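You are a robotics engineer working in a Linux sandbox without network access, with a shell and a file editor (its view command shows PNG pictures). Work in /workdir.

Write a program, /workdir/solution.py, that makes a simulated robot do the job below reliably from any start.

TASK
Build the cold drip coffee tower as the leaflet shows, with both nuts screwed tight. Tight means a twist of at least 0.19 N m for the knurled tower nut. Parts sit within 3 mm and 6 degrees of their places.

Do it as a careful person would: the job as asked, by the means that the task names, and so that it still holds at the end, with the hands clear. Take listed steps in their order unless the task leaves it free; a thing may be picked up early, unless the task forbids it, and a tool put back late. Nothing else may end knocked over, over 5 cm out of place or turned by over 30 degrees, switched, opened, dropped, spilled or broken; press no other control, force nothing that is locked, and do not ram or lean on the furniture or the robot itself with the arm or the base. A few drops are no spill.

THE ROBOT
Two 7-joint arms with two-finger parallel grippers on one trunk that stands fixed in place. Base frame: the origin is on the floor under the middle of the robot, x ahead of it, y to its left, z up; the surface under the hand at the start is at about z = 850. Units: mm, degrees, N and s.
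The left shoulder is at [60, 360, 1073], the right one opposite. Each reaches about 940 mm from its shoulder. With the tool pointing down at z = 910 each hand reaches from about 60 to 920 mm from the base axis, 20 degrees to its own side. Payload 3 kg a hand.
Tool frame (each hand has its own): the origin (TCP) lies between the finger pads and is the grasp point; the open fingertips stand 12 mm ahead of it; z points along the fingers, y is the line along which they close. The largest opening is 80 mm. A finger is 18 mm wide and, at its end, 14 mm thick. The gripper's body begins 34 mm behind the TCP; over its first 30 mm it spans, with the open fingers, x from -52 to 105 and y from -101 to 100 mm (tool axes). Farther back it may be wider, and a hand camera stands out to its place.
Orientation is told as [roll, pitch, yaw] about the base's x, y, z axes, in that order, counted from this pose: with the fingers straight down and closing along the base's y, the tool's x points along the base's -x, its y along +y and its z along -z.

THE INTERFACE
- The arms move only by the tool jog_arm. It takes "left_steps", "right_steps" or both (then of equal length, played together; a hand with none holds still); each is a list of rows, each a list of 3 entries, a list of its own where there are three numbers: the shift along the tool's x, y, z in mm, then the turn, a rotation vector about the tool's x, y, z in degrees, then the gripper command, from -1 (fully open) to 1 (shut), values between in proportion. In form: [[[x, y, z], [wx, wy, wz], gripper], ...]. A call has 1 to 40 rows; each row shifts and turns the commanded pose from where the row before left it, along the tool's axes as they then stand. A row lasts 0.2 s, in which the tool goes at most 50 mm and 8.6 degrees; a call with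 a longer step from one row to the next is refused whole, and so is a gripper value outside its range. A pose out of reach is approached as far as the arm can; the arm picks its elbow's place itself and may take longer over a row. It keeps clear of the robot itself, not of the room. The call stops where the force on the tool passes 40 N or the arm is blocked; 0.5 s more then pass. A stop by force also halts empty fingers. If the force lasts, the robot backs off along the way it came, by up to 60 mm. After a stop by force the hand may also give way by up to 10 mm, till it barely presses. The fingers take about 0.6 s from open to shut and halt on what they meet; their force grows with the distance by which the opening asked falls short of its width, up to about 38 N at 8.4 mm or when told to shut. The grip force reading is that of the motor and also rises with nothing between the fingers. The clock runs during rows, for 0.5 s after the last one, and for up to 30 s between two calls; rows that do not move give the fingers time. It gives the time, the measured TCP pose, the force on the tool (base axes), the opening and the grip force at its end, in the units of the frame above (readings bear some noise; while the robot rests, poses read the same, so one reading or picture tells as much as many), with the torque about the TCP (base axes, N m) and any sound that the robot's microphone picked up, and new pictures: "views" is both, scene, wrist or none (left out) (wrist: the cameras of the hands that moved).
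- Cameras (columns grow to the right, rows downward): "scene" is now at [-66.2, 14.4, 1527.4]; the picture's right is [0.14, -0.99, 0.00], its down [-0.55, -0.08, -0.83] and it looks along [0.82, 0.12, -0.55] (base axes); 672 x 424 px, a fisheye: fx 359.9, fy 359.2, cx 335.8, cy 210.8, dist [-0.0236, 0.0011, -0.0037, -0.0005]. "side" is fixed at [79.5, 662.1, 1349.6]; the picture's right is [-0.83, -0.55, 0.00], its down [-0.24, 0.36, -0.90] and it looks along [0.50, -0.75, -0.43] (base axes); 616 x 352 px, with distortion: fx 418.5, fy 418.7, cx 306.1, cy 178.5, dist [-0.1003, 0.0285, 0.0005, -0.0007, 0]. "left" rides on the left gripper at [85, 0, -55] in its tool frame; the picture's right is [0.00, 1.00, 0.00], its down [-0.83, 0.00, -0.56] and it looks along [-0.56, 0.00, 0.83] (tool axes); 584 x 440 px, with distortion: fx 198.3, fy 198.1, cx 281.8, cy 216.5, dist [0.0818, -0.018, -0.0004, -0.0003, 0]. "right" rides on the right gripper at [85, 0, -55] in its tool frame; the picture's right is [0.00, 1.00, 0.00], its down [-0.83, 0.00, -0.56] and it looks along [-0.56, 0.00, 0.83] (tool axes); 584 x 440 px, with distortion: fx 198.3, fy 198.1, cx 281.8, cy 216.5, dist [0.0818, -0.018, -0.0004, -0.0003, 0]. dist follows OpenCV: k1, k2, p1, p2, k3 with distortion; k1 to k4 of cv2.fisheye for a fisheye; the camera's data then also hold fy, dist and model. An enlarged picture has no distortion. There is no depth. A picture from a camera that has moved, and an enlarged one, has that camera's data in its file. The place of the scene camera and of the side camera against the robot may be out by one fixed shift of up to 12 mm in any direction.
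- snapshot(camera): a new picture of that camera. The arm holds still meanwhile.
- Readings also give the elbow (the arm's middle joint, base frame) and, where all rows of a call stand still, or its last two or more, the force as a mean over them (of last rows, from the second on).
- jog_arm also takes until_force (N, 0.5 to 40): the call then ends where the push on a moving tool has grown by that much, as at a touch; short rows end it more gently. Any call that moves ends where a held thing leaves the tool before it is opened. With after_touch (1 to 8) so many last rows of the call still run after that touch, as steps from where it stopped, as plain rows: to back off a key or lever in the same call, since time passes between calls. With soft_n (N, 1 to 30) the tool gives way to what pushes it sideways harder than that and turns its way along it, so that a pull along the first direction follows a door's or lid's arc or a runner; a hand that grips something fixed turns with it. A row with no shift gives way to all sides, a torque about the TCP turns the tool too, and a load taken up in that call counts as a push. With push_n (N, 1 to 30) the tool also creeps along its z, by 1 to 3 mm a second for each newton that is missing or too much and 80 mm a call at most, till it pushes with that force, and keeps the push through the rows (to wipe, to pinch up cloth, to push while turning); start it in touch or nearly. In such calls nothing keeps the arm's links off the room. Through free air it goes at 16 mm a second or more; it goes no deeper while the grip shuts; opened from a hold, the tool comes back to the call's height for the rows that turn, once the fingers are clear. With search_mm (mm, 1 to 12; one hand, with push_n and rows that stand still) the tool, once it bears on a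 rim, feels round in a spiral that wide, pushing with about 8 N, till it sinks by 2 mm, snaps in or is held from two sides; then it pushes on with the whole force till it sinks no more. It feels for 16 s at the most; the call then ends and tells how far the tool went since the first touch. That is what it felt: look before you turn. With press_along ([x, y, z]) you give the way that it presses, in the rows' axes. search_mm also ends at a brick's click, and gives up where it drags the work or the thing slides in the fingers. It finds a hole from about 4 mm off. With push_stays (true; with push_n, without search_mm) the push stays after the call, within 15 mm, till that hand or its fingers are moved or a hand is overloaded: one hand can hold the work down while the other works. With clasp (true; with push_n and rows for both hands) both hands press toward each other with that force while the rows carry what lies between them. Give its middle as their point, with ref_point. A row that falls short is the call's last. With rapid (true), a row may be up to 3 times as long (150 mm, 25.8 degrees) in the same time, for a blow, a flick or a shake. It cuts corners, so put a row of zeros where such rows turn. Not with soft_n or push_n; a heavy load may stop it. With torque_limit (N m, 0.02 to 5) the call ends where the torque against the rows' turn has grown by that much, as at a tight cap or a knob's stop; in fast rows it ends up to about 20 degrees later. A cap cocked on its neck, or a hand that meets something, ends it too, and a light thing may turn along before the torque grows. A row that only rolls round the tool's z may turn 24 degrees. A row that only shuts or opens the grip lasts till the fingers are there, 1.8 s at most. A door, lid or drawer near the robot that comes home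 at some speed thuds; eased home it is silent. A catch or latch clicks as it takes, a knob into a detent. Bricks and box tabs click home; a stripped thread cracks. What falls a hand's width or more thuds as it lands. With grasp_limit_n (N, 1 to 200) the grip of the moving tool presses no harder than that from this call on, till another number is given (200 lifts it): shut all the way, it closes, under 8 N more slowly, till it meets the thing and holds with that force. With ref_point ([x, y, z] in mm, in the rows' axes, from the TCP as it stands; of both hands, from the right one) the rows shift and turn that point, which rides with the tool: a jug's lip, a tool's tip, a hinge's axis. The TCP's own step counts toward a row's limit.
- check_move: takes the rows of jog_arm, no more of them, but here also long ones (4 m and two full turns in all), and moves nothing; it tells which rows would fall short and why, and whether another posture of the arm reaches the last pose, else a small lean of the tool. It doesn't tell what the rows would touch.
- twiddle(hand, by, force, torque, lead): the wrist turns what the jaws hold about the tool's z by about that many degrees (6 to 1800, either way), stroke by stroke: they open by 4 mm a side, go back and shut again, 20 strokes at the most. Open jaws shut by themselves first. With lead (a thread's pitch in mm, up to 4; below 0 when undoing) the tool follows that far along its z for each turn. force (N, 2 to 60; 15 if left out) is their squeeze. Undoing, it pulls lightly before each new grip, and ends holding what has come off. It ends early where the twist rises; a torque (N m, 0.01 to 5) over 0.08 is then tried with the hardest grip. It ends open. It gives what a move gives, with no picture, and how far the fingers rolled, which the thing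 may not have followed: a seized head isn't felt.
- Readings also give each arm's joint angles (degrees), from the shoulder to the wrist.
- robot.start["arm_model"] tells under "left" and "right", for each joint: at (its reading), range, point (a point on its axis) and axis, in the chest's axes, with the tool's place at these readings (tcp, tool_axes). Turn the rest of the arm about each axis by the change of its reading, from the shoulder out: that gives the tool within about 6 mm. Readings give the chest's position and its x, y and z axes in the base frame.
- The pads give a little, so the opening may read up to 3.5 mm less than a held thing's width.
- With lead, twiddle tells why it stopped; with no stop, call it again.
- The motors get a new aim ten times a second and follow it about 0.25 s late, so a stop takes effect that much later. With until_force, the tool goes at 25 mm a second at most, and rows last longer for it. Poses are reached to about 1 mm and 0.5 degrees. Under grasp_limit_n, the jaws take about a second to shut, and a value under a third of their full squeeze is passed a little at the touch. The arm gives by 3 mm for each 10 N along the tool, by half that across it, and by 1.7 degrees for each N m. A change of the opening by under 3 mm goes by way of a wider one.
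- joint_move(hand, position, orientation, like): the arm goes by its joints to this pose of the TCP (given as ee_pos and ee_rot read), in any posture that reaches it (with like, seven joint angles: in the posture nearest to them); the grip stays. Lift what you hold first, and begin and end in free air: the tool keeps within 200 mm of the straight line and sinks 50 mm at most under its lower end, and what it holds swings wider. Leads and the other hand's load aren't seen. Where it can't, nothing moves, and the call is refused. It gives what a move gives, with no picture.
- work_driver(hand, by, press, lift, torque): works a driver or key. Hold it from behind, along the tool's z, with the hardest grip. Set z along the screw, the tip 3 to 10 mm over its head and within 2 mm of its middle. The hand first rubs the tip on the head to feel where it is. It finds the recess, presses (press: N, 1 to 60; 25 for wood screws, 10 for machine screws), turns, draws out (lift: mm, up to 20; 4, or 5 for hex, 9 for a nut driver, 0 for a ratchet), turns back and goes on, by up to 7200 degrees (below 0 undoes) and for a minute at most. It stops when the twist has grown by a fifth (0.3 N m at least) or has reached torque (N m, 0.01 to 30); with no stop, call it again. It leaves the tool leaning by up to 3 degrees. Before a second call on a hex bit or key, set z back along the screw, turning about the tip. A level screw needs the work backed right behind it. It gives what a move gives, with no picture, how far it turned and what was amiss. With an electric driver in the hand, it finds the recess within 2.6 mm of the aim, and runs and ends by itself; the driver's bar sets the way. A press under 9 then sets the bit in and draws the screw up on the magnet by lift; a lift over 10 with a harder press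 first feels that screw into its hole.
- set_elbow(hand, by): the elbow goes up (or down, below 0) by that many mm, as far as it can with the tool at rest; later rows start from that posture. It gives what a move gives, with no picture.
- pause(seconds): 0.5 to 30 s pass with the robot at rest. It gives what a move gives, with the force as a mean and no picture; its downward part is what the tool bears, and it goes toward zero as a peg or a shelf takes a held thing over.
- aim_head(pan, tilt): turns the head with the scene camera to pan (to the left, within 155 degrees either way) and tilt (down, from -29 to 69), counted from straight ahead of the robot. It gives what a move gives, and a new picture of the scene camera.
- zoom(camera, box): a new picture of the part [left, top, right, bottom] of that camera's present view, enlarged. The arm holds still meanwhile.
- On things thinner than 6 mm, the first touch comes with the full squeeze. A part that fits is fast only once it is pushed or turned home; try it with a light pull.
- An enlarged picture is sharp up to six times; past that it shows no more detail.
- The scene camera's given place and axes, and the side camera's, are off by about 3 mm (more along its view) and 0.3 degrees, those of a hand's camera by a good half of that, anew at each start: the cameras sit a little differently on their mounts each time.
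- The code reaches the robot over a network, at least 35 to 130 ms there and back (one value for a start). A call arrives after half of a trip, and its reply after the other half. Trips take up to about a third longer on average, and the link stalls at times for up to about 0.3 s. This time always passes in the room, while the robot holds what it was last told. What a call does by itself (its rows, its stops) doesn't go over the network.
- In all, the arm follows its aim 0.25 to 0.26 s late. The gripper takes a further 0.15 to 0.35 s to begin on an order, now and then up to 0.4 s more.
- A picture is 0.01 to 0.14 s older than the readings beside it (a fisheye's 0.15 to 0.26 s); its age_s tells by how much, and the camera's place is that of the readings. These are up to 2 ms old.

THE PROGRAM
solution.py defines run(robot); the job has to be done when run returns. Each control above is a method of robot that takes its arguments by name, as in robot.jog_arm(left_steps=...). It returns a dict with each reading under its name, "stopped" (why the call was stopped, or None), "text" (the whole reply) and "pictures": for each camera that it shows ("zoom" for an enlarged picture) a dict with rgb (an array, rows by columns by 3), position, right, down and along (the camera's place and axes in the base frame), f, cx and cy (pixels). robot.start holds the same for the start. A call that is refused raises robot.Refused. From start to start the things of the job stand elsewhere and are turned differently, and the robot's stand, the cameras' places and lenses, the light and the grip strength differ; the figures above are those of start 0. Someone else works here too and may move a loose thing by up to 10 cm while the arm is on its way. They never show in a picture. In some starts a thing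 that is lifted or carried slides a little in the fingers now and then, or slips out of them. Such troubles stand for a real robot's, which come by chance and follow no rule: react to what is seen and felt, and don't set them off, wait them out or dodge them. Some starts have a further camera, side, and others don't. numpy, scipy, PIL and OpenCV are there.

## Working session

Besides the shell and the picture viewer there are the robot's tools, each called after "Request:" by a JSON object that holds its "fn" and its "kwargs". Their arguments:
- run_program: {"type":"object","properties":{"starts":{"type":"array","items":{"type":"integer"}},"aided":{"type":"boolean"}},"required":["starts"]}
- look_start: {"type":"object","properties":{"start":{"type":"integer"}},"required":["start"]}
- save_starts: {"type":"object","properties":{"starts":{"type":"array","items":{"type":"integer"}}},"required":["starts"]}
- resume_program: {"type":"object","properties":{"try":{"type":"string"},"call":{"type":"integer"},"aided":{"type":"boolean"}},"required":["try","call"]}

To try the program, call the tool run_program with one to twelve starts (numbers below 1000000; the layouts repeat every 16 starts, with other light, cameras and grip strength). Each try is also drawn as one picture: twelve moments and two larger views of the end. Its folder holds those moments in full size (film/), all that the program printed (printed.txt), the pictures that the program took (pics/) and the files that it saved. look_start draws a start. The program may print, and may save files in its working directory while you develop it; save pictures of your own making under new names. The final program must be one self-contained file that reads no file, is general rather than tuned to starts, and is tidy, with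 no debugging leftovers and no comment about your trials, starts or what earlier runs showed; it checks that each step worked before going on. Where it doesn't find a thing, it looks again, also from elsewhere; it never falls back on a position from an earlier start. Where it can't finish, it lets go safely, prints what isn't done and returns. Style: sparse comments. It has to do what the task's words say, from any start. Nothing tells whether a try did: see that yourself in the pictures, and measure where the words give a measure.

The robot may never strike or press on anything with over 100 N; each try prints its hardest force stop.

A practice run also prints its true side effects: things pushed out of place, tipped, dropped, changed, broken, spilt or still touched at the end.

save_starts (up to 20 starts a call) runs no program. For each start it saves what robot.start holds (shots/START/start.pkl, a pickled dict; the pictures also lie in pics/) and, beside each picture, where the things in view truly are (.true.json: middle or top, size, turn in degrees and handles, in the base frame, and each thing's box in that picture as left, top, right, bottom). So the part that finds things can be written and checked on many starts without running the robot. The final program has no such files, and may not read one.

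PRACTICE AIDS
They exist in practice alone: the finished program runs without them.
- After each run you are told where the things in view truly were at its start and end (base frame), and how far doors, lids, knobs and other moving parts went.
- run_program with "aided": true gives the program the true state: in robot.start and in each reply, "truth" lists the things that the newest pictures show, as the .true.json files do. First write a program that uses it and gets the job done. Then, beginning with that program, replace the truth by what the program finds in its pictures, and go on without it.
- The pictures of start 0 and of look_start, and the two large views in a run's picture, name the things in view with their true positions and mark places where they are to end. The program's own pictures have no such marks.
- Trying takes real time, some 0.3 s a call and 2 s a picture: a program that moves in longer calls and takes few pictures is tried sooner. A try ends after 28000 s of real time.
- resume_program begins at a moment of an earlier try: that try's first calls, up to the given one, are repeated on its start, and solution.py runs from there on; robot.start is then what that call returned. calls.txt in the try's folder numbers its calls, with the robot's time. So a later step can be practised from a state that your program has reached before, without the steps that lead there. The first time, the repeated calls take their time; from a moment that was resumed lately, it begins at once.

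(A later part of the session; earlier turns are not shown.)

```bash
cd /workdir; cat src/50_arm.py src/60_plan.py
```

```text
# ---------------------------------------------------------------- one arm

class Arm:
    def __init__(self, robot, readings, side):
        self.robot, self.readings, self.side = robot, readings, side
        self.chain, self.lens = Chain(robot.start, side), robot.start['pictures'][side]
        self.outward = -self.chain.inward
        self.mount, self.cast = CAMERA_MOUNT, (0, 0)
        self.opening, self.aim = 80, self.tool
        self.load = self.hold = None  # the part in the hand, and its pose in the tool frame
        self.lost = None
        self.home = shift(360, 480 * self.outward, 1290) @ DOWN
        self.home_joints = self.chain.postures(self.home[None], (0,))[1][0]

    @property
    def tool(self):
        angles = self.readings[self.side + '_ee_rot']
        return pose(self.readings[self.side + '_ee_pos'], Rotation.from_euler('xyz', angles, True).as_matrix()) @ DOWN

    @property
    def joints(self):
        return np.array(self.readings[self.side + '_joint angles'])

    @property
    def width(self):
        return self.readings[self.side + '_width']

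    @property
    def support(self):
        """The upward force on the tool."""
        return self.readings[self.side + '_ft_force'][2]

    @property
    def twist(self):
        """The torque on the tool about the vertical."""
        return self.readings[self.side + '_ft_torque'][2]

    def call(self, control, aim=None, **arguments):
        reply = getattr(self.robot, control)(**arguments)
        self.readings.update(reply)
        self.aim = self.tool if aim is None or reply['stopped'] or norm((aim - self.tool)[:3, 3]) > 4 else aim
        if self.load and self.opening == 0 and (self.width < 4 or 'left the tool' in str(reply['stopped'])):
            self.load.pose = self.tool @ self.hold
            self.lost, self.load = self.load, None
            raise Trouble(f'the {self.lost.kind.name} slipped out of the fingers')
        return reply

    def move(self, *legs, **options):
        """Goes straight to each (pose, mm per row) in turn. Gives the reason if it was stopped."""
        poses = [self.aim]
        for goal, stride in legs:
            start = poses[-1]
            count = 1 + int(max(norm(goal[:3, 3] - start[:3, 3]) / stride, norm(rotvec(inv(start) @ goal)) / 6))
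            poses += [blend(start, goal, (i + 1) / count) for i in range(count)]
        steps = [inv(a) @ b for a, b in itertools.pairwise(poses)]
        rows = [[step[:3, 3].round(4).tolist(), rotvec(step).round(4).tolist(), 1 - self.opening / 40] for step in steps]
        for i in range(0, len(rows), 40):
            reply = self.call('jog_arm', poses[:i + 41][-1], **{self.side + '_steps': rows[i:i + 40]}, **options)
            if reply['stopped']:
                break
        return reply['stopped']

    def reach(self, goal):
        """A short move that ends more exactly than rows do."""
        now = self.joints[None]
        self.swing(goal, self.chain.solve(now, self.chain.forward(now)[0] @ inv(self.tool) @ goal)[0][0], 0)

    def glide(self, goal):
        """Keeps to the straight line more closely than rows do."""
        start, count = self.aim, 1 + int(norm((goal - self.aim)[:3, 3]) / 18)
        for i in range(count):
            self.reach(blend(start, goal, (i + 1) / count))

    def lower(self, goal, heights, free):
        """Steps down to these heights over the goal. Gives whether nothing came in the way."""
        for height in heights:
            self.reach(shift(z=height) @ goal)
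            if self.support - free + 3 * (self.tool[2, 3] - goal[2, 3] - height) > 5 and self.support - free > 1.5:
                return False
        return True

    def rise(self, height):
        self.move((shift(z=min(height, 12)) @ self.aim, 6), (shift(z=height) @ self.aim, 22))

    def grip(self, opening):
        self.opening = float(np.clip(opening, 0, 80))
        self.move((self.aim, 1))

    def swing(self, goal, joints, splits=2):
        angles = Rotation.from_matrix((goal @ DOWN)[:3, :3]).as_euler('xyz', True)
        try:
            stopped = self.call('joint_move', goal, hand=self.side, position=goal[:3, 3].tolist(),
                                orientation=angles.tolist(), like=joints.tolist())['stopped']
        except self.robot.Refused as refusal:
            if not splits:
                raise Blocked(f'the {self.side} arm cannot go there: {refusal}') from None
            halfway = (self.joints + joints) / 2
            self.swing(self.chain.forward(halfway[None])[0][0], halfway, splits - 1)
            return self.swing(goal, joints, splits - 1)
        if stopped:
            raise Trouble(f'the {self.side} arm was stopped: {stopped}')

    def look(self, points):
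        """A list with an enlarged picture of the points; empty if they are out of view."""
        lens, camera = self.lens, self.tool @ self.mount
        ahead = apply(inv(camera), points)
        xy = ahead[:, :2] / np.maximum(ahead[:, 2:], 1)
        xy /= np.maximum(1, norm(xy)[:, None] / 1.7)
        r2 = norm(xy)[:, None] ** 2
        uv = xy * (1 + lens['dist'][0] * r2 + lens['dist'][1] * r2 ** 2) * lens['f'] + (lens['cx'], lens['cy'])
        size = np.array(lens['rgb'].shape[1::-1])
        low, high = np.clip([uv.min(0), uv.max(0)], 0, size)
        if (high - low).min() < 10:
            return []
        pad = np.maximum(size / 6 - (high - low), 0) / 2
        box = np.clip([low - pad, high + pad], 0, size).ravel()
        picture = self.robot.zoom(camera=self.side, box=box.tolist())['pictures']['zoom']
        return [View(picture['rgb'], camera, picture['f'], (picture['cx'], picture['cy']), self.tool, self.width, self.cast)]

    def look_at(self, point, radius):
        return self.look(point + radius * np.vstack([circle(8), Z, -Z, circle(8)[:, [0, 2, 1]], circle(8)[:, [2, 0, 1]]]))


# ---------------------------------------------------------------- choosing grips and ways

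SPINS = np.array([turn(angle * Z) for angle in range(0, 360, 15)])
STAND_OFF = 80
STROKE = 100  # how far a slanted hand turns a nut at a time
TRUNK = np.array([(-70, 0, z, 140) for z in range(700, 1700, 100)], float)


def crowding(gap, least, ample):
    """A cost that is small for an ample gap and endless below the least one."""
    return np.where(gap < least, np.inf, (ample / np.maximum(gap, least)) ** 2)


def within(balls, point, radius):
    return balls[norm(balls[:, :2] - point[:2]) < radius + balls[:, 3]]


def slant_cost(tools):
    slant = 180 - lean(tools)
    return np.where(slant > 86, np.inf, (slant / 40) ** 2)


@dataclass(eq=False)
class Target:
    """Where a part may be let go: on the tower, or, with a tilt, on a free spot."""
    pose: np.ndarray
    depth: float = 0  # how far it slides in
    fall: float = 0  # how far above its seat it is let go
    support: Part = None
    tilt: float = None
    cost: float = 0

    def tools(self, shape, grasp):
        if self.tilt is None:
            return shift(z=self.fall) @ self.pose @ SPINS @ grasp
        return self.pose @ SPINS @ resting(shape, turn(self.tilt * grasp[:3, 1]), np.zeros(3)) @ grasp

    def spin_costs(self, kind):
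        if self.tilt is not None or not kind.period:
            return np.zeros(len(SPINS))
        return np.where(np.arange(0, 360, 15) % kind.period, 7 if kind.shape is VALVE else np.inf, 0)


@dataclass
class Grip:
    arm: Arm
    part: Part
    grasp: np.ndarray  # the tool's pose in the part's frame
    width: float
    joints: np.ndarray  # the posture at the stand-off


class Planner:
    """Judges poses and ways against the scene as it is known now."""

    def __init__(self, arms, parts, terrain, tried, parked=False):
        self.arms, self.parts, self.terrain, self.parked = arms, parts, terrain, parked
        self.tried = tried  # arms and tool poses that came to nothing
        self.level = terrain.level if terrain else COUNTER
        self.top = max([self.level + ROD_TOP] + [p.skin[:, 2].max() for p in parts if p.seat is not None])
        self.balls, self.bulk = cache(self.balls), cache(self.bulk)

    def balls(self, *without):
        return as_balls(np.vstack([np.empty((0, 3))] + [p.skin for p in self.parts if p not in without]))

    def bulk(self, arm, without):
        """Coarse balls for all that the arm has to keep away from."""
        other = next(a for a in self.arms if a is not arm)
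        tool, joints = (other.home, other.home_joints) if self.parked else (other.tool, other.joints)
        links = [as_balls(np.linspace(a[0], b[0], 6), radius + 20) for a, b, radius in other.chain.links(joints[None])]
        return np.vstack([as_balls(thinned(self.balls(without)[:, :3], 14), 4), TRUNK, *links,
                          as_balls(apply(tool, [(10, 0, -85)]), 145), *([self.terrain.backdrop] if self.terrain else [])])

    def opening(self, width):
        return min(80, width + 15)

    def lift(self, part):
        """How far the part is lifted straight up."""
        on_tower = any(p.seat is not None and norm(p.skin[:, :2] - part.middle[:2]).min() < 15 for p in self.parts)
        return max(50, (self.top + 25 if on_tower else self.level + 125) - part.skin[:, 2].min())

    def hand_cost(self, tools, opening, ways, close, others):
        """The cost of the hand's clearance at each tool pose, and on the ways that start there."""
        boxes, cost, spot = hand_boxes(opening), slant_cost(tools), tools[0, :3, 3]
        extremes = np.vstack([corners(*box) for box in boxes])
        floor = (tools[:, 2, :3] @ extremes.T).min(1) + tools[:, 2, 3] - self.level
        cost += crowding(floor, 1.2, 1.2)
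        relief = np.vstack([within(self.terrain.relief, spot, 70), within(self.terrain.relief, spot, 170)[::7]])
        for balls, least, ample in ((close, 0.7, 0.7), (relief, 1, 3), (within(others, spot, 330), 2.5, 8),
                                    (within(self.terrain.backdrop, spot, 400), 6, 18)):
            todo = np.isfinite(cost)
            cost[todo] += crowding(np.min([hand_gap(T[todo], boxes, balls) for T in (tools, *ways)], 0), least, ample)
        todo = np.isfinite(cost)
        cost[todo] += 0.5 * np.maximum(0, 18 - hand_gap(tools[todo], boxes, within(self.terrain.clutter, spot, 330)))
        body = (tools[:, 2, :3] @ extremes[48:].T).min(1) + tools[:, 2, 3] - self.level
        return cost + crowding(body, 6, 14)

    def posture_cost(self, arm, part, cost, tools, ways):
        """Adds the cost of the best posture for each tool pose; gives also its joints at the first way's end."""
        total, joints = np.full(len(tools), np.inf), np.zeros((len(tools), 7))
        if not np.isfinite(cost).any():
            return total, joints
        index, first = arm.chain.postures(tools[np.isfinite(cost)])
        index = np.flatnonzero(np.isfinite(cost))[index]
        cost = cost + (np.minimum(0, tools[:, 1, 3] * arm.outward + 100) / 130) ** 2
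        for tried in (T for other, T in self.tried if other is arm):
            miss = inv(tried) @ tools
            cost += (2 + 16 * np.exp(-(norm(rotvec(miss)) / 50) ** 2)) * (norm(miss[:, :3, 3]) < 35)
        cost, q = cost[index], first
        for goals in (tools, *ways[::-1]):
            if not len(index):
                return total, joints
            q, reached = arm.chain.solve(first, goals[index])
            cost = cost + np.where(reached, 0, np.inf) + crowding(arm.chain.slack(q), 8, 12)
            cost += crowding(arm.chain.arm_gap(q, self.bulk(arm, part), self.level + 20), 8, 18)
            good = np.isfinite(cost)
            index, first, q, cost = index[good], first[good], q[good], cost[good]
        cost += np.abs(q - arm.joints).sum(1) / 400 + (q[:, 2] / 70) ** 2
        order = np.argsort(-cost)
        total[index[order]], joints[index[order]] = cost[order], q[order]
        return total, joints

    def pick_costs(self, arms, part, grasps, width):
        tools = part.pose @ grasps
        ways = [tools @ shift(z=-back) for back in (15, 40, STAND_OFF)] + [shift(z=50) @ tools]
        cost = self.hand_cost(tools, self.opening(width), ways, as_balls(part.skin), self.balls(part))
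        todo = np.isfinite(cost)
        cost[todo] += crowding(hand_gap(tools[todo], hand_boxes(width + 3), as_balls(part.skin)), 0.9, 0)
        if part.kind.period == 180:
            cost += crowding(np.abs(grasps[:, 1, 1]), 0.75, 0)
        ways = [tools @ shift(z=-STAND_OFF), shift(z=self.lift(part)) @ tools]
        return [self.posture_cost(arm, part, cost, tools, ways) for arm in arms]

    def entry(self, target):
        """How far above the target a part arrives."""
        return self.top + 28 - target.pose[2, 3] - target.fall if target.tilt is None else 120

    def place_costs(self, arms, part, grasp, width, target):
        tools = target.tools(part.kind.shape, grasp)
        close = [target.support] if target.support and target.support.kind.shape is not BASE else []
        cost = self.hand_cost(tools, self.opening(width) - 6, [shift(z=40) @ tools],
                              as_balls(close[0].skin if close else np.empty((0, 3))), self.balls(part, *close))
        if target.tilt is not None:
            others, skin = cKDTree(self.balls(part)[:, :2]), thinned(part.kind.shape.skin, 6)
            for i, T in enumerate(tools @ inv(grasp)):
                cost[i] += crowding(others.query(apply(T, skin)[:, :2])[0].min() * self.terrain.even(apply(T, skin)), 6, 12)
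        sight = apply(grasp, CAMERA_MOUNT[:3, 3])
        cost += target.cost + (max(0, 35 - np.degrees(np.arccos(unit(sight)[2]))) / 12) ** 2 * (target.tilt is None)
        return [self.posture_cost(arm, part, cost, tools, [shift(z=self.entry(target)) @ tools]) for arm in arms]

    def best_grip(self, parts, targets):
        """The cheapest way to take one of the parts such that it can be let go at one of the targets."""
        kind, choices = parts[0].kind, []
        for part, (rank, (width, height)), pitch in itertools.product(parts, enumerate(kind.grips), range(-165, 181, 15)):
            spin = heading(part.pose[2, :3]) if lean(part.pose) > 8 else 0
            grasp = turn(spin * Z) @ shift(z=height) @ turn(pitch * Y) @ DOWN @ shift(z=-3)
            pick = cache(lambda p=part, g=grasp, w=width: self.pick_costs(self.arms, p, SPINS @ g, w))
            least = 0.5 * rank + slant_cost(part.pose @ SPINS @ grasp).min()
            choices += [(least + t.cost + slant_cost(t.tools(kind.shape, grasp))[0], rank, part, grasp, width, pick, t)
                        for t in targets if np.isfinite(least)]
        best, grip, index = np.inf, None, np.arange(len(SPINS))
        for least, rank, part, grasp, width, pick, target in sorted(choices, key=lambda choice: choice[0]):
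            if least + 2.5 >= best:
                break
            able = [(arm, *found) for arm, found in zip(self.arms, pick()) if np.isfinite(found[0]).any()]
            places = self.place_costs([arm for arm, *_ in able], part, grasp, width, target) if able else []
            for (arm, cost, joints), (onward, _) in zip(able, places):
                cost = cost + 0.5 * rank + (onward + target.spin_costs(kind)[index - index[:, None]]).min(1)
                if cost.min() < best:
                    best, grip = cost.min(), Grip(arm, part, SPINS[cost.argmin()] @ grasp, width, joints[cost.argmin()])
        return grip

    def best_release(self, arm, width, targets):
        """For the part in the hand: the best target, the tool's pose there and the posture above it."""
        best, grasp = (np.inf,), inv(arm.hold)
        for target in targets:
            if target.cost > best[0]:
                continue
            cost, joints = self.place_costs([arm], arm.load, grasp, width, target)[0]
            cost += target.spin_costs(arm.load.kind)
            if cost.min() < best[0]:
                best = cost.min(), target, target.tools(arm.load.kind.shape, grasp)[cost.argmin()], joints[cost.argmin()]
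        return best[1:]

    def turning_grip(self, nut):
        """A grip on the nut with room to turn it; a slanted one only if no upright hand gets there."""
        for pitch in (0, 20, -20, 35, -35):
            grasps = SPINS @ shift(z=17) @ turn(pitch * Y) @ DOWN
            tools, grips = nut.pose @ grasps, []
            ways = [shift(z=32) @ tools] + [nut.pose @ turn(a * STROKE * Z) @ grasps for a in (-0.5, -0.25, 0.25, 0.5)]
            room = self.hand_cost(tools, 40, ways, as_balls(nut.skin), self.balls(nut))
            for arm in self.arms:
                cost, joints = self.posture_cost(arm, nut, room, tools, ways)
                grips.append((cost.min(), Grip(arm, nut, grasps[cost.argmin()], 2 * NUT.radius, joints[cost.argmin()])))
            cost, grip = min(grips, key=lambda option: option[0])
            if cost < np.inf:
                return grip
        raise Trouble('the nut is out of reach for turning')

    def clearance(self, arm, q):
        """The least gap round the arm, the hand and its load in each posture."""
        balls, tools = self.bulk(arm, arm.load), arm.chain.forward(q)[0]
        gap = np.minimum(hand_gap(tools, hand_boxes(arm.width), balls), arm.chain.arm_gap(q, balls, self.level + 20))
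        points = corners((-50, -100, -50), (110, 100, -34)) if not arm.load else apply(
            arm.hold, thinned(arm.load.kind.shape.skin, 12))
        points = np.vstack([points, 12 * Z]) @ tools[:, :3, :3].transpose(0, 2, 1) + tools[:, None, :3, 3]
        if arm.load:
            distance, nearest = cKDTree(balls[:, :3]).query(points)
            gap = np.minimum(gap, (distance - balls[nearest, 3]).min(1))
        return np.minimum(gap, points[..., 2].min(1) - self.level - 30)

    def route(self, arm, goal):
        """Postures to pass through on the way to the goal posture."""
        def shortfall(a, b):
            q = np.linspace(a, b, 3 + int(np.abs(a - b).max() / 3))
            tools = arm.chain.forward(q)[0]
            away = norm(tools[:, None, :3, 3] - ends[:, :3, 3])
            lack = np.minimum(35, (gaps - 2 + 0.12 * away).min(1)) - self.clearance(arm, q)
            low = np.minimum(self.level + 230, (ends[:, 2, 3] - 10 + 0.3 * (away - 60)).min(1)) - tools[:, 2, 3]
            far = tools[:, 0, 3] - max(680, ends[:, 0, 3].max() + 30)
            return max(0, lack.max(), low.max() / 4, far.max() / 4)

        direct = np.linspace(arm.joints, goal, 5)
        poses, nodes = arm.chain.forward(direct)[0], [arm.joints, goal, arm.home_joints]
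        ends, gaps = poses[::4], self.clearance(arm, direct[::4])
        for up, back in ((60, 0), (150, 0), (150, 90), (200, 180)):
            lifted = poses.copy()
            lifted[:, :2, 3] += back * unit(arm.chain.points[0, :2] - poses[:, :2, 3])
            lifted[:, 2, 3] = np.maximum(poses[:, 2, 3] + 30, self.top + up)
            q, reached = arm.chain.solve(direct, lifted, 25)
            q = np.vstack([q[reached & (arm.chain.slack(q) > 5)], arm.chain.postures(lifted[::2], (0, 45))[1]])
            nodes += list(q[self.clearance(arm, q) > 15]) if len(q) else []
        nodes, lacks = np.array(nodes), {}
        cost = np.abs(nodes[:, None] - nodes).max(2) + 30
        while True:
            onward, path = dijkstra(cost, indices=1, return_predecessors=True)[1], [0]
            while path[-1] != 1:
                path.append(onward[path[-1]])
            legs = list(itertools.pairwise(path))
            if all(leg in lacks for leg in legs):
                break
            for a, b in set(legs) - set(lacks):
                lacks[a, b] = lacks[b, a] = shortfall(nodes[a], nodes[b])
                cost[a, b] = cost[b, a] = cost[a, b] + 40 * lacks[a, b] + 5 * lacks[a, b] ** 2
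        if max(lacks[leg] for leg in legs) > 15:
            raise Blocked(f'there is no free way for the {arm.side} arm')
        return nodes[path]

    def travel(self, arm, goal, joints):
        stops = np.vstack([np.linspace(a, b, 2 + int(np.abs(b - a)[:6].max() / 60))[1:]
                           for a, b in itertools.pairwise(self.route(arm, joints))])
        for q, T in zip(stops, [*arm.chain.forward(stops)[0][:-1], goal]):
            arm.swing(T, q)

    def vantages(self, arm, point, distance, count, spread):
        """Free poses and postures from which the camera sees the point, as different as the spread asks."""
        tools = []
        for yaw, bearing, height in itertools.product(range(0, 360, 40), range(90, 271, 45), (55, 75)):
            out = apply(turn(bearing * Z) @ turn(-height * Y), X)
            rot = turn(yaw * Z) @ DOWN
            rot = align(apply(rot, unit((-0.35, 0, 1))), -out) @ rot
            tools.append(pose(point + distance * out / out[2] ** 0.7) @ rot @ pose(-arm.mount[:3, 3]))
        index, q = arm.chain.postures(np.array(tools), (0, 45))
        tools = np.array(tools)[index]
        good = (lean(tools) > 130) & (tools[:, 0, 3] < 800)
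        good[good] = self.clearance(arm, q[good]) > 35 if good.any() else False
        tools, q, chosen = tools[good], q[good], []
        looks = np.hstack([2 * unit((tools @ arm.mount)[:, :3, 3] - point), spread * tools[:, :3, 0]])
        for _ in range(min(count, len(q))):
            novelty = norm(looks[:, None] - looks[chosen]).min(1, initial=9)
            chosen.append(np.argmax(novelty - np.abs(q - arm.joints)[:, :6].max(1) / 150
                                    - np.abs(q - arm.joints)[:, 6] / 600))
        return [(tools[i], q[i]) for i in sorted(chosen, key=lambda i: q[i, 6])]
```

```bash
cd /workdir; cat src/45_find.py; cat dev/hook.py dev/build.py
```

```text
# ---------------------------------------------------------------- finding the parts

def ground_grid(low, high, level, grain=3):
    x, y = np.mgrid[low[0]:high[0]:grain, low[1]:high[1]:grain]
    return np.dstack([x, y, np.full(x.shape, level)]).astype(float)


def tone_map(views, tones, ground):
    """The share of the views that show one of these colours at each point."""
    votes, seen = 0, 0
    for view in views:
        shown, uv = view.sees(ground), view.project(ground)
        votes, seen = votes + shown * np.max([sample(view.tones[t], uv) for t in tones], 0), seen + shown
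    return (votes / np.maximum(seen, min(2, len(views)))).astype('f')


def resting(shape, rot, point):
    """The pose with that rotation whose middle is over the point and whose lowest spot is level with it."""
    return pose(point - np.r_[apply(rot, shape.middle)[:2], apply(rot, shape.skin)[:, 2].min()]) @ rot


def sightings(shape, rots, share, ground, count):
    """Places where the colour map looks like the shape's footprint: for each, poses from likely to unlikely."""
    grain = norm(ground[1, 0] - ground[0, 0])
    half, maps = int((shape.size + 18) / grain), []
    for rot in rots:
        mask = np.zeros((2 * half + 1,) * 2, 'f')
        mask[tuple(np.rint(apply(rot, shape.skin - shape.middle)[:, :2] / grain).astype(int).T + half)] = 1
        mask = cv2.morphologyEx(mask, cv2.MORPH_CLOSE, np.ones((3, 3)))
        around = cv2.dilate(mask, np.ones((11, 11))) - cv2.dilate(mask, np.ones((3, 3)))
        maps.append(cv2.filter2D(share ** 2, -1, mask / mask.sum() - around / around.sum()))
    maps = np.array(maps)
    best = maps.max(0)
    tops = (best == cv2.dilate(best, np.ones((11, 11)))) & (best > 0.12)
    for top in np.argwhere(tops)[np.argsort(-best[tops])[:count]]:
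        window = tuple(slice(max(i - 4, 0), i + 5) for i in top)
        scores, points = maps[(..., *window)].reshape(len(rots), -1), ground[window].reshape(-1, 3)
        yield [resting(shape, rots[i], points[scores[i].argmax()]) for i in np.argsort(-scores.max(1))]


def merit(shape, T, views, screens=()):
    return edge_match(shape, T, views, screens) * np.sqrt(tone_match(shape, T, views))


def settle(shape, guesses, views, spread, screens=(), trusted=1):
    """The best fit that the guesses lead to, the first few also without a wide search: its merit and pose."""
    frames = [T @ pose(shape.middle) for T in guesses]
    rough = [(*seek(shape, T, views, spread, frame, screens), frame) for T, frame in zip(guesses, frames)]
    fine = [polish(shape, T, views, spread, frame, screens, (0.8, 0.4, 0.2))
            for T, _, frame in sorted(rough, key=lambda fit: -fit[1])[:3]]
    fine += [polish(shape, T, views, spread, frame, screens) for T, frame in zip(guesses[:trusted], frames)]
    return max(((merit(shape, T, views, screens), T) for T in fine), key=lambda fit: fit[0])


def find_knob(T, views, screens=()):
    """The valve's pose, spun to where its knob shows, and how clearly it does."""
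    spins = [T @ turn(angle * Z) for angle in range(0, 360, 8)]
    screens = (*screens, (VALVE_BODY, T))
    scores = [edge_match(KNOB, S @ KNOB_PLACE, views, screens, 1) * tone_match(KNOB, S @ KNOB_PLACE, views) for S in spins]
    T = spins[np.argmax(scores)]
    knob = polish(KNOB, T @ KNOB_PLACE, views, (FIXED,) * 5 + (4,), T, screens)
    return knob @ inv(KNOB_PLACE), max(scores)


def fit_loose(kind, guesses, views, floors, screens=(), slack=4):
    """The pose of a part that lies about, and how sure that is (about 1 for a clear sighting)."""
    shape = VALVE_BODY if kind.shape is VALVE else kind.shape
    tilt = 0.1 if shape is BASE else min(14, 70 * slack / shape.size)
    spin = 1.5 * slack if kind.period == 180 else FIXED
    close = slack < 3
    score, T = settle(shape, guesses, views, (slack, slack, slack, tilt, tilt, spin), screens, close)
    if len(views) == 1:  # one picture tells little about the distance
        ray = apply(T, shape.middle) - views[0].eye
        T = pose(ray * apply(guesses[0] - T, shape.middle)[2] / ray[2]) @ T
    flats = [about(apply(S, shape.middle), align(S[:3, 2] * np.sign(S[2, 2]), Z)) @ S
             for S in (*guesses[:close], T) if abs(S[2, 2]) > 0.96 and not kind.period]
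    flats = [shift(z=gap) @ S for S in flats for gap in floors - apply(S, shape.skin)[:, 2].min() if abs(gap) < 6]
    if flats:
        fit = settle(shape, flats, views, (2, 2, 0.4, 0.1, 0.1, FIXED), screens, len(flats))
        if fit[0] > (0.7 if len(floors) == 1 else 0.92) * score:
            score, T = fit
    if kind.shape is VALVE and score > 0.4 * kind.usual:
        spun, clarity = find_knob(T, views, screens)
        T = spun if clarity > 0.06 else T
    return score / kind.usual, T


def candidates(kind, views, ground, count, screens=(), fallen=False):
    """Possible poses of that kind of part over the ground grid, each with how sure it is."""
    shape = VALVE_BODY if kind.shape is VALVE else kind.shape
    found = []
    for tilt in kind.leans if fallen else (0,):
        stride = 360 if tilt % 180 == 0 else 50 if shape.size < 20 or tilt < 30 else 20
        spins = range(0, 180, 10) if kind.period == 180 else range(0, 345, stride)
        rots = [turn(spin * Z) @ turn(tilt * Y) for spin in spins]
        heights = apply(rots[0], shape.solids[0][0].skin)[:, 2] - apply(rots[0], shape.skin)[:, 2].min()
        foot = 0 if shape is BASE else 12 if kind.period == 180 else TRAY / 2
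        height = 30 if shape.tones == ['glass'] else np.percentile(heights, 70)
        share = tone_map(views, shape.tones[:2], ground + (foot + height) * Z)
        for guesses in sightings(shape, rots, share, ground + foot * Z, count):
            found.append(fit_loose(kind, guesses[:7 if tilt else 2], views, ground[0, 0, 2] + [0, TRAY], screens,
                                   6 if shape.size > 40 else 4))
    return found


def overlap(a, b):
    """Whether much of either part lies within the other's bounds."""
    for one, other in ((a, b), (b, a)):
        points, (low, high) = apply(inv(one.pose), other.skin), one.kind.shape.solids[0][0].bounds
        if ((points > low - 1) & (points < high + (1, 1, 10))).all(1).mean() > 0.35:
            return True
    return False


def possible(part, known):
    """Whether there is room for the part there, given the known parts, of which the base is the first."""
    skin, tower = part.skin, [p for p in known if p.seat is not None]
    own = apply(inv(known[0].pose), skin)
    sunk = (np.abs(own) < (82, 47, DECK - 3)).all(1) | (own[:, 2] < -5)
    touching = cKDTree(np.vstack([p.skin for p in tower])).query(skin)[0] < 3.2
    return sunk.mean() < 0.05 and touching.mean() < 0.55 and not any(overlap(part, p) for p in known if p not in tower)


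def identify(kinds, views, grounds, known, screens=()):
    """As many of the listed kinds of part as the views show, apart from the known parts."""
    offers, found = [], {}
    for fallen in (False, True):
        for kind in dict.fromkeys(kinds):
            sure = sum(part.kind is kind and score > 0.75 and lean(part.pose) < 6 for part, score in found.items())
            if sure < kinds.count(kind):
                count = 7 if kind.shape in (NUT, COLUMN) else 4 if kind.shape.tones == ['glass'] else 3
                offers += [(score * (0.92 if fallen else 1), Part(kind, T)) for ground in grounds for score, T
                           in candidates(kind, views, ground, count if ground is grounds[0] else 1, screens, fallen)]
        found = {}
        for score, part in sorted(offers, key=lambda offer: -offer[0]):
            if (score > 0.52 and sum(p.kind is part.kind for p in found) < kinds.count(part.kind)
                    and possible(part, [*known, *found])):
                found[part] = score
    return list(found)


def name_plate_shows(T, views):
    """The most brass that any view shows where the name plate should be."""
    points = apply(T, NAME_PLATE)
    facing = [v for v in views if unit(v.eye - points[0]) @ T[:3, 1] < -0.2 and v.sees(points).mean() > 0.8]
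    shares = [sample(v.tones['name plate'], v.project(points)).mean() for v in facing]
    return np.mean(shares) if shares else 0.35


class Terrain:
    """The heights of the trays, and of whatever else is on the counter but is not one of the parts."""

    def __init__(self, views, ground, parts):
        self.ground, self.level = ground, ground[0, 0, 2]
        covered = np.zeros(ground.shape[:2], 'B')
        for part in parts:
            cv2.fillConvexPoly(covered, cv2.convexHull(self.cells(part.skin)[:, ::-1].astype(np.int32)), 1)
        self.heights = np.zeros(covered.shape, 'f')
        tray = (tone_map(views, ['tray'], ground + TRAY * Z) > 0.55).astype('B')
        tray = cv2.morphologyEx(cv2.morphologyEx(tray, cv2.MORPH_OPEN, np.ones((4, 4))), cv2.MORPH_CLOSE, np.ones((9, 9)))
        for contour in cv2.findContours(tray, cv2.RETR_EXTERNAL, cv2.CHAIN_APPROX_SIMPLE)[0]:
            if cv2.contourArea(contour) > 1500:
                box = np.rint(cv2.boxPoints(cv2.minAreaRect(contour))).astype(np.int32)
                cv2.fillConvexPoly(self.heights, box, TRAY)
                for ends in sorted(zip(box, np.roll(box, 1, 0)), key=lambda side: norm(side[0] - side[1]))[:2]:
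                    cv2.line(self.heights, *ends, 2 * TRAY, 2)
        for part in parts:
            if part.kind.shape in (DARK_SHELF, PALE_SHELF):
                self.heights[tuple(self.cells(apply(part.pose, SHELF_RESTS)).T)] = part.middle[2] - self.level
            elif part.kind.shape is COLUMN and abs(part.pose[2, 2]) > 0.9:
                self.heights[tuple(self.cells(part.middle[None])[0])] = PEG_TOP
        self.other, standing = np.zeros(covered.shape, 'f'), cv2.dilate(covered, np.ones((7, 7))) == 0
        standing &= (self.heights == 0) & (cv2.blur(tone_map(views, ['sink'], ground), (15, 15)) < 0.5)
        self.bare = (tone_map(views, ['counter', 'tray'], ground) > 0.25) | (self.heights == TRAY)
        for height in (10, 30, 60, 100, 150):
            standing &= tone_map(views, ['counter', 'tray'], ground + 0.6 * height * Z) < 0.1
            self.other[cv2.morphologyEx(standing.astype('B'), cv2.MORPH_OPEN, np.ones((7, 7))) > 0] = height

    def cells(self, points):
        index = np.rint((points - self.ground[0, 0])[:, :2] / norm(self.ground[1, 0] - self.ground[0, 0]))
        return np.clip(index, 0, np.subtract(self.ground.shape[:2], 1)).astype(int)

    def floors(self, part):
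        """The heights of what lies under and right beside the part."""
        near = norm((self.ground - part.middle)[..., :2]) < part.kind.shape.radius + 5
        return self.level + np.unique(self.heights[near])

    @cached_property
    def relief(self):
        return as_balls((self.ground + self.heights[..., None] * Z)[self.heights > 0])

    @cached_property
    def clutter(self):
        walls = [self.ground[(self.other >= h) & (cv2.erode(self.other, np.ones((3, 3))) < h + 15)] + h * Z
                 for h in range(10, 150, 15)]
        return as_balls(thinned(np.vstack(walls), 12))

    @cached_property
    def backdrop(self):
        """The leaning leaflet (the widest thing at the back), the tall things beside it and the wall behind them."""
        xs, ys = self.ground[:, 0, 0], self.ground[0, :, 1]
        things = cv2.morphologyEx(((self.other > 0) & (xs[:, None] > 650)).astype('B'), cv2.MORPH_CLOSE, np.ones((1, 11)))
        things[-1, :3] = 1
        _, labels, stats, _ = cv2.connectedComponentsWithStats(things)
        leaflet = labels == 1 + stats[1:, cv2.CC_STAT_WIDTH].argmax()
        feet = np.where(leaflet, xs[:, None], np.inf).min(0)
        wall = np.median(feet[leaflet.any(0)]) + 105
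        fronts = np.where((self.other > 100) & ~leaflet & (xs[:, None] > wall - 165), xs[:, None], np.inf).min(0)
        balls = []
        for y, height in itertools.product(range(-800, 801, 24), range(10, 640, 24)):
            near = np.abs(ys - y) < 15
            x = min((feet[near] + height / 2).min(initial=wall), fronts[near].min(initial=wall) if height < 250 else wall)
            balls += [(deeper + 15, y, self.level + height, 17) for deeper in np.arange(x, wall + 1, 40)]
        return np.array(balls)

    def free_spots(self, radius, parts, wish, count):
        """Flat, bare places with room around them, each with its cost; wish gives a cost for any point."""
        free = self.bare & (cv2.dilate(self.heights, np.ones((3, 3))) == self.heights)
        free[:np.argmax(self.heights.any(1))] = False
        empty = np.ones(free.shape, 'B')
        for part in parts:
            empty[tuple(self.cells(part.skin).T)] = 0
        edge, room = (3 * cv2.distanceTransform(mask.astype('B'), cv2.DIST_L2, 5) - radius for mask in (free, empty))
        cost = np.where((edge > 12) & (room > 22), wish(self.ground) + np.maximum(80 - room, 0) / 10, np.inf)
        spots = []
        while len(spots) < count and np.isfinite(cost).any():
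            index = np.unravel_index(cost.argmin(), cost.shape)
            spots.append((self.ground[index] + self.heights[index] * Z, cost[index]))
            cost[norm(self.ground - self.ground[index]) < 70] = np.inf
        return spots

    def even(self, points):
        cells = tuple(self.cells(points).T)
        return np.ptp(self.heights[cells]) == 0 and not self.other[cells].any()


# ================================================================ DEV HOOK
import pickle, time, traceback, base64, zlib
_L = open('log.txt', 'w'); _V = []; _E = []; _S = {}; _D = dict(n=0, t=0, depth=0, truth=None, chunk=0)
np.set_printoptions(suppress=True, linewidth=200, precision=2)
def _log(*a): print(f"{_D['n']:4d} {_D['t']:6.1f}", ' ' * _D['depth'], *a, file=_L, flush=True)
def _p(T): return f"{T[:3,3].round(1)} lean {lean(T):.1f} yaw {heading(T[:3,0]):.1f}"
class _Spy:
    def __init__(s, r): s._r = r; s.start = r.start; s.Refused = r.Refused
    def __getattr__(s, name):
        def f(**kw):
            _D['n'] += 1; t0 = _D['t']
            try: r = getattr(s._r, name)(**kw)
            except s.Refused as e: _D['n'] -= 1; _log('REFUSED', name, str(e)[:300]); raise
            _D['t'] = r.get('t', _D['t'])
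            if r.get('truth'): _D['truth'] = r['truth']
            h = kw.get('hand') or ('left' if 'left_steps' in kw else 'right')
            if name not in ('zoom', 'snapshot', 'check_move'):
                _log('.', name[:5], h[0], len(kw.get(h + '_steps', ())), {k: v for k, v in kw.items() if k in ('until_force', 'push_n', 'search_mm', 'by', 'torque_limit', 'soft_n')} or '',
                     r[h + '_ee_pos'], r[h + '_ee_rot'], 'F', r[h + '_ft_force'], 'T', r[h + '_ft_torque'], 'w', r[h + '_width'], r['stopped'] or '', r.get('sound') or '')
                if name == 'twiddle' or 'search_mm' in kw: _log('TEXT', [(k, v) for k, v in r.items() if not k.startswith(('left_', 'right_', 'chest', 'head', 'pictures', 'truth', 'text'))], r['text'][:400].replace('\n', ' | '))
            return r
        return f
def _state(j):
    return dict(parts=[(p.kind.name, {k: v for k, v in vars(p).items() if k != 'kind'}) for p in j.parts], built={STEPS.index(s): j.parts.index(p) for s, p in j.built.items() if p in j.parts},
                arms=[dict(mount=a.mount, cast=a.cast, opening=a.opening, hold=a.hold, load=j.parts.index(a.load) if a.load in j.parts else None) for a in j.arms],
                readings={k: v for k, v in j.arms[0].readings.items() if k.startswith(('left_', 'right_'))})
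def _restore(j, st, terrain):
    j.parts = [Part(KINDS[n], **d) for n, d in st['parts']]; j.base = j.parts[0]
    j.built = {STEPS[s]: j.parts[p] for s, p in st['built'].items()}
    for a, d in zip(j.arms, st['arms']): vars(a).update(d); a.load = None if d['load'] is None else j.parts[d['load']]
    j.terrain = Terrain.__new__(Terrain); vars(j.terrain).update(terrain)
def _flush():
    pickle.dump([v for v in _V[_D['chunk']:]], open(f"views{_D['chunk']:04d}.pkl", 'wb')); _V[_D['chunk']:] = [None] * (len(_V) - _D['chunk']); _D['chunk'] = len(_V)
_look = Arm.look
def _look2(a, *k, **kw):
    vs = _look(a, *k, **kw)
    for v in vs:
        v.id = len(_V); _V.append((cv2.imencode('.jpg', v.rgb, [1, 97, cv2.IMWRITE_JPEG_SAMPLING_FACTOR, 0x111111])[1], v.camera, v.f, v.centre, v.tool, v.width, v.cast, _D['truth'], _D['n'])); _log('view', v.id)
        if len(_V) - _D['chunk'] >= 120: _flush()
    return vs
Arm.look = _look2
def _wrap(cls, name, show=None):
    if not hasattr(cls, name): return
    old = getattr(cls, name)
    def new(j, *a, **k):
        args = [x.side if isinstance(x, Arm) else ('step', STEPS.index(x), x.name) if isinstance(x, Step) else ('part', j.parts.index(x) if x in j.parts else -1, x.kind.name) if isinstance(x, Part) else [getattr(v, 'id', -1) for v in x] if isinstance(x, list) else '' for x in a]
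        e = dict(name=name, n=_D['n'], args=args, v0=len(_V), before=_state(j)); _E.append(e)
        _log('>', name, f'E{len(_E) - 1}', *args); _D['depth'] += 1; c0 = time.process_time()
        try: r = old(j, *a, **k)
        except Exception as x: _log('!', name, repr(x)); raise
        finally: _D['depth'] -= 1; e.update(v1=len(_V), after=_state(j))
        _log('<', name, f'{time.process_time() - c0:.1f}s', show(j, r, e, *a) if show else r if isinstance(r, (bool, np.bool_)) else '')
        return r
    setattr(cls, name, new)
def _d(A, B): return f"d{(B[:3,3]-A[:3,3]).round(2)} r{rotvec(B @ inv(A)).round(2)}"
def _tr(p):
    NM = {'tower base': 'base', 'glass carafe': 'carafe', 'carafe funnel': 'funnel', 'brass column': 'column', 'filter disc': 'filter', 'drip spreader': 'spreader', 'drip valve': 'valve', 'tank bung': 'bung', 'water tank': 'tank', 'tank lid': 'lid'}
    c = [t for t in _D['truth'] or [] if NM.get(t['name'], t['name']) == p.kind.name]
    if not c: return ''
    t = min(c, key=lambda t: norm(p.middle - t['centre'])); return f"TRUE-EST {(t['centre'] - p.middle).round(1)} tilt {t['tilt']} yaw {t['yaw']}"
for _n in 'survey prepare search_near search_tower search_all pick carry insert screw fit_in recover put_down turn_knob find_tower draw_near final_check'.split(): _wrap(Job, _n)
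_wrap(Job, 'calibrate', lambda j, r, e, a, *_: _d(CAMERA_MOUNT, a.mount) + ' base ' + _p(j.base.pose) + _tr(j.base))
_wrap(Job, 'choose_grip', lambda j, r, e, *_: f"{r.arm.side} part {_p(r.part.pose)} grasp {_p(r.grasp)} tool {_p(r.part.pose @ r.grasp)} q {r.joints.round()}")
_wrap(Job, 'observe', lambda j, r, e, a, p, *_: f"{r} {_d(e['before']['parts'][e['args'][1][1]][1]['pose'], p.pose)} {_p(p.pose)} {_tr(p)}")
_wrap(Job, 'refit_hold', lambda j, r, e, a, *_: f"{r} {_d(e['before']['arms'][j.arms.index(a)]['hold'], a.hold)} {_tr(Part(a.load.kind, a.tool @ a.hold))}")
_wrap(Job, 'refit_tower', lambda j, r, e, *_: f"{r} {_d(e['before']['parts'][0][1]['pose'], j.base.pose)} {_p(j.base.pose)}")
_wrap(Job, 'inspect', lambda j, r, e, a, s, p, *_: f"{r} {_p(inv(j.base.pose) @ p.pose)} {_tr(p)}")
import fcntl, ctypes, gc, os
cv2.setNumThreads(1)
def _heavy(f, at):
    def g(*a, **k):
        vs = a[at]
        if _D.get('lock') or f.__name__ != 'top_view' and not (vs and vs[0].rgb.size > 2e6): return f(*a, **k)
        _D['lock'] = h = open('/tmp/heavy0', 'w')
        try: fcntl.flock(h, fcntl.LOCK_EX | fcntl.LOCK_NB)
        except OSError: _D['lock'] = h = open(f'/tmp/heavy{os.urandom(1)[0] % 2}', 'w'); fcntl.flock(h, fcntl.LOCK_EX)
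        try: return f(*a, **k)
        finally:
            for v in vs: v.cache.clear(); [vars(v).pop(n, None) for n in ('edges', 'tones')]
            gc.collect(); ctypes.CDLL(None).malloc_trim(0); h.close(); _D['lock'] = None
    return g
candidates = _heavy(candidates, 1); identify = _heavy(identify, 1); top_view = _heavy(top_view, 0); counter_cast = _heavy(counter_cast, 0); Terrain.__init__ = _heavy(Terrain.__init__, 1)
_fl = fit_loose
def fit_loose(kind, g, views, *a, **k):
    r = _fl(kind, g, views, *a, **k)
    if len(views) < 3: _log('fit', kind.name, f'{r[0]:.2f}')
    return r
def _run(j):
    try: j.build()
    except Trouble as t: print('STOPPED', t)
    j.let_go()
def run(robot):
    spy = _Spy(robot); R = pickle.loads(zlib.decompress(base64.b64decode(_RESUME))) if _RESUME else None
    if R: spy.start = {**R['start'], **{k: v for k, v in robot.start.items() if k != 'pictures'}}
    else: pickle.dump({**robot.start, 'pictures': {k: {**v, 'rgb': np.zeros_like(v['rgb'])} for k, v in robot.start['pictures'].items()}}, open('start.pkl', 'wb'))
    j = Job(spy); t0 = time.time()
    if R:
        _D['n'] = R['n']; j.arms[0].readings.update({**R['state']['readings'], **robot.start}); _restore(j, R['state'], R['terrain']); j.prepare = lambda: None; pickle.dump(R['start'], open('start.pkl', 'wb'))
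    try: exec(_EXTRA, globals(), dict(j=j)) if _EXTRA else _run(j)
    except Exception as x: _log(traceback.format_exc()); print('EXC', repr(x)[:150])
    finally:
        _flush(); pickle.dump((_E, j.terrain and {k: v for k, v in vars(j.terrain).items() if k not in ('relief', 'clutter')}), open('episodes.pkl', 'wb'))
# build.py            -> final solution.py
# build.py dev        -> with logging hook
# build.py dev RUN E  -> resume state from episode E (a fit_in) of runs/RUN ; optional 4th arg: file with code run instead of j.build()
import sys,glob,pickle,base64,zlib
s=''.join(open(f).read() for f in sorted(glob.glob('/workdir/src/*.py')))
if len(sys.argv)>1:
    R=None; X=None
    if len(sys.argv)>3:
        d='/workdir/runs/'+sys.argv[2]; E,T=pickle.load(open(d+'/episodes.pkl','rb')); e=E[int(sys.argv[3])]
        R=base64.b64encode(zlib.compress(pickle.dumps(dict(n=e['n'],state=e['before'],terrain=T,start=pickle.load(open(d+'/start.pkl','rb')))))).decode(); print('resume at call',e['n'],e['name'],e['args'])
    if sys.argv[-1].endswith('.py'): X=open(sys.argv[-1]).read()
    s+=f'\n_RESUME = {R!r}\n_EXTRA = {X!r}\n'+open('/workdir/dev/hook.py').read()
compile(s,'solution.py','exec'); open('/workdir/solution.py','w').write(s)
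```

```bash
cd /workdir; cat dev/t9.py dev/both.sh; (time bash dev/both.sh dev/t9.py) 2>&1 | tail -60
```

```text
exec(open('/workdir/dev/off.py').read())
cv2.setNumThreads(1)
NM={'tower base':'base','glass carafe':'carafe','carafe funnel':'funnel','brass column':'column','filter disc':'filter','drip spreader':'spreader','drip valve':'valve','tank bung':'bung','water tank':'tank','tank lid':'lid'}
for s in map(int,sys.argv[1].split(',')):
    V,tr=cached(s); t0=time.time(); g=ground_grid((270,-620),(1020,620),850)
    sc,B=max(candidates(KINDS['base'],V,g,3),key=lambda f:f[0]); base=Part(KINDS['base'],B,np.eye(4))
    ks=[k for n,k in KINDS.items() if n!='base']+[KINDS['nut']]+[KINDS['column']]*3
    P=identify(ks,V,[g],[base],[(BASE,B)]); t1=time.time(); o=[]
    for t in tr:
        n=NM.get(t['name'],t['name']); c=[p for p in P+[base] if p.kind.name==n]
        if not c: o.append('MISSING '+n); continue
        mid=lambda p:p.middle-(7.5*p.pose[:3,1] if n=='valve' else 0)
        p=min(c,key=lambda p:norm(mid(p)-t['centre'])); e=norm(mid(p)-t['centre'])
        if e>2.3 or abs(lean(p.pose)-t['tilt'])>3: o.append(f"{n} {e:.1f} {lean(p.pose):.0f}/{t['tilt']}")
    G=Terrain(V,g,P+[base])
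    print(s,len(P),f'{t1-t0:.0f}s {time.time()-t1:.0f}s',o,[(p.kind.name[0],*p.middle.round().astype(int).tolist(),round(lean(p.pose))) for p in P if p.kind.name in('nut','holder')],flush=True)
    im=np.dstack([np.where(G.other>0,80+G.other,0),G.heights*12,G.bare*70]).astype('B')
    for p in P+[base]: im[tuple(G.cells(p.skin).T)]=255
    cv2.imwrite(f'/tmp/g{s:02d}.png',im[::-1,::-1,::-1])
    pickle.dump(([(p.kind.name,p.pose) for p in P],B,vars(G)),open(f'/tmp/w{s}.pkl','wb'))
export OMP_NUM_THREADS=1 OPENBLAS_NUM_THREADS=1; f=$1; shift
python3 $f 0,1,2,3,4,5,6 "$@" > /tmp/a 2>&1 & python3 $f 7,8,9,10,12,13 "$@" > /tmp/b 2>&1; wait; cat /tmp/a /tmp/b
0 18 20s 3s ['lid 3.0 13/17'] [('n', 609, 357, 858, 0), ('n', 550, 32, 858, 0), ('h', 458, -325, 870, 0)]
1 18 21s 2s ['valve 1.6 3/0', 'lid 1.3 16/19'] [('n', 491, 50, 858, 0), ('n', 362, 143, 858, 0), ('h', 408, -276, 870, 0)]
2 17 32s 3s ['MISSING tank'] [('n', 496, -19, 858, 0), ('n', 562, 12, 858, 0), ('h', 508, -275, 870, 0)]
3 18 26s 2s ['valve 2.5 27/29'] [('n', 460, -33, 858, 0), ('n', 673, 58, 866, 0), ('h', 508, -325, 870, 0)]
4 18 15s 2s ['dark shelf 2.5 0/0', 'bung 2.3 0/0'] [('n', 382, 117, 858, 0), ('n', 719, 221, 858, 0), ('h', 408, -225, 870, 0)]
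5 18 20s 2s ['pale shelf 1.7 3/0'] [('n', 324, -58, 858, 0), ('n', 436, 307, 859, 0), ('h', 358, -375, 870, 0)]
6 18 24s 2s ['filter 2.5 0/0'] [('n', 672, 388, 859, 0), ('n', 489, 41, 859, 0), ('h', 507, -275, 870, 0)]
7 18 20s 2s [] [('n', 402, 201, 859, 0), ('n', 589, 148, 863, 30), ('h', 458, -225, 870, 0)]
8 18 27s 2s [] [('n', 519, 72, 858, 0), ('n', 686, 385, 863, 18), ('h', 508, -225, 870, 0)]
9 18 32s 2s ['grounds glass 6.1 5/0'] [('n', 501, 66, 859, 0), ('h', 508, -275, 870, 0), ('n', 539, 331, 864, 35)]
10 18 23s 2s [] [('n', 573, 458, 860, 0), ('h', 508, -225, 870, 0), ('n', 872, 326, 858, 0)]
12 18 20s 2s [] [('n', 398, 277, 859, 0), ('n', 787, 176, 858, 0), ('h', 446, -269, 870, 0)]
13 18 19s 2s ['lid 2.3 16/19'] [('n', 515, 441, 859, 0), ('n', 555, 153, 866, 0), ('h', 409, -226, 870, 0)]

real	2m55.444s
user	5m26.516s
sys	0m1.207s
```

```bash
cd /workdir; cp /tmp/w*.pkl data/; python3 dev/build.py dev; cat dev/lg dev/mv
```

```text
#!/bin/bash
# lg RUN [from_call to_call] : with range shows moves as well
f=$(ls -d /workdir/runs/$1 /workdir/runs/$1_* 2>/dev/null| head -1)/log.txt
if [ -n "$2" ]; then awk -v a=$2 -v b=$3 '$1>=a && $1<=b' $f | grep -v -E " view |> refit|> observe"; else grep -E "> fit_in|< (choose|observe|refit|inspect|search)|!|REFUSED|TEXT|Error" $f; fi | sed -E 's/ +/ /g; s/\[ /[/g; s/ \]/]/g; s/,//g; s/until_force/uf/; s/ [0-9.]+s (None )?/ /; s/TRUE-EST/TE/' | cut -c1-${W:-175}
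#!/bin/bash
# moves only, compact
W=${W:-150} /workdir/dev/lg "$@" | grep -v -E " [<>] (recover|fit_in|pick|carry|insert|choose_grip E)|^ [0-9]+ [0-9.]+ fit " | sed -E 's/ T \[[^]]*\]//; s/^ ([0-9]+) [0-9.]+ /\1 /; s/\. (joint|jog_a|pause) /\1 /; s/\{.uf.: ([0-9]+)\}/uf\1/'
```

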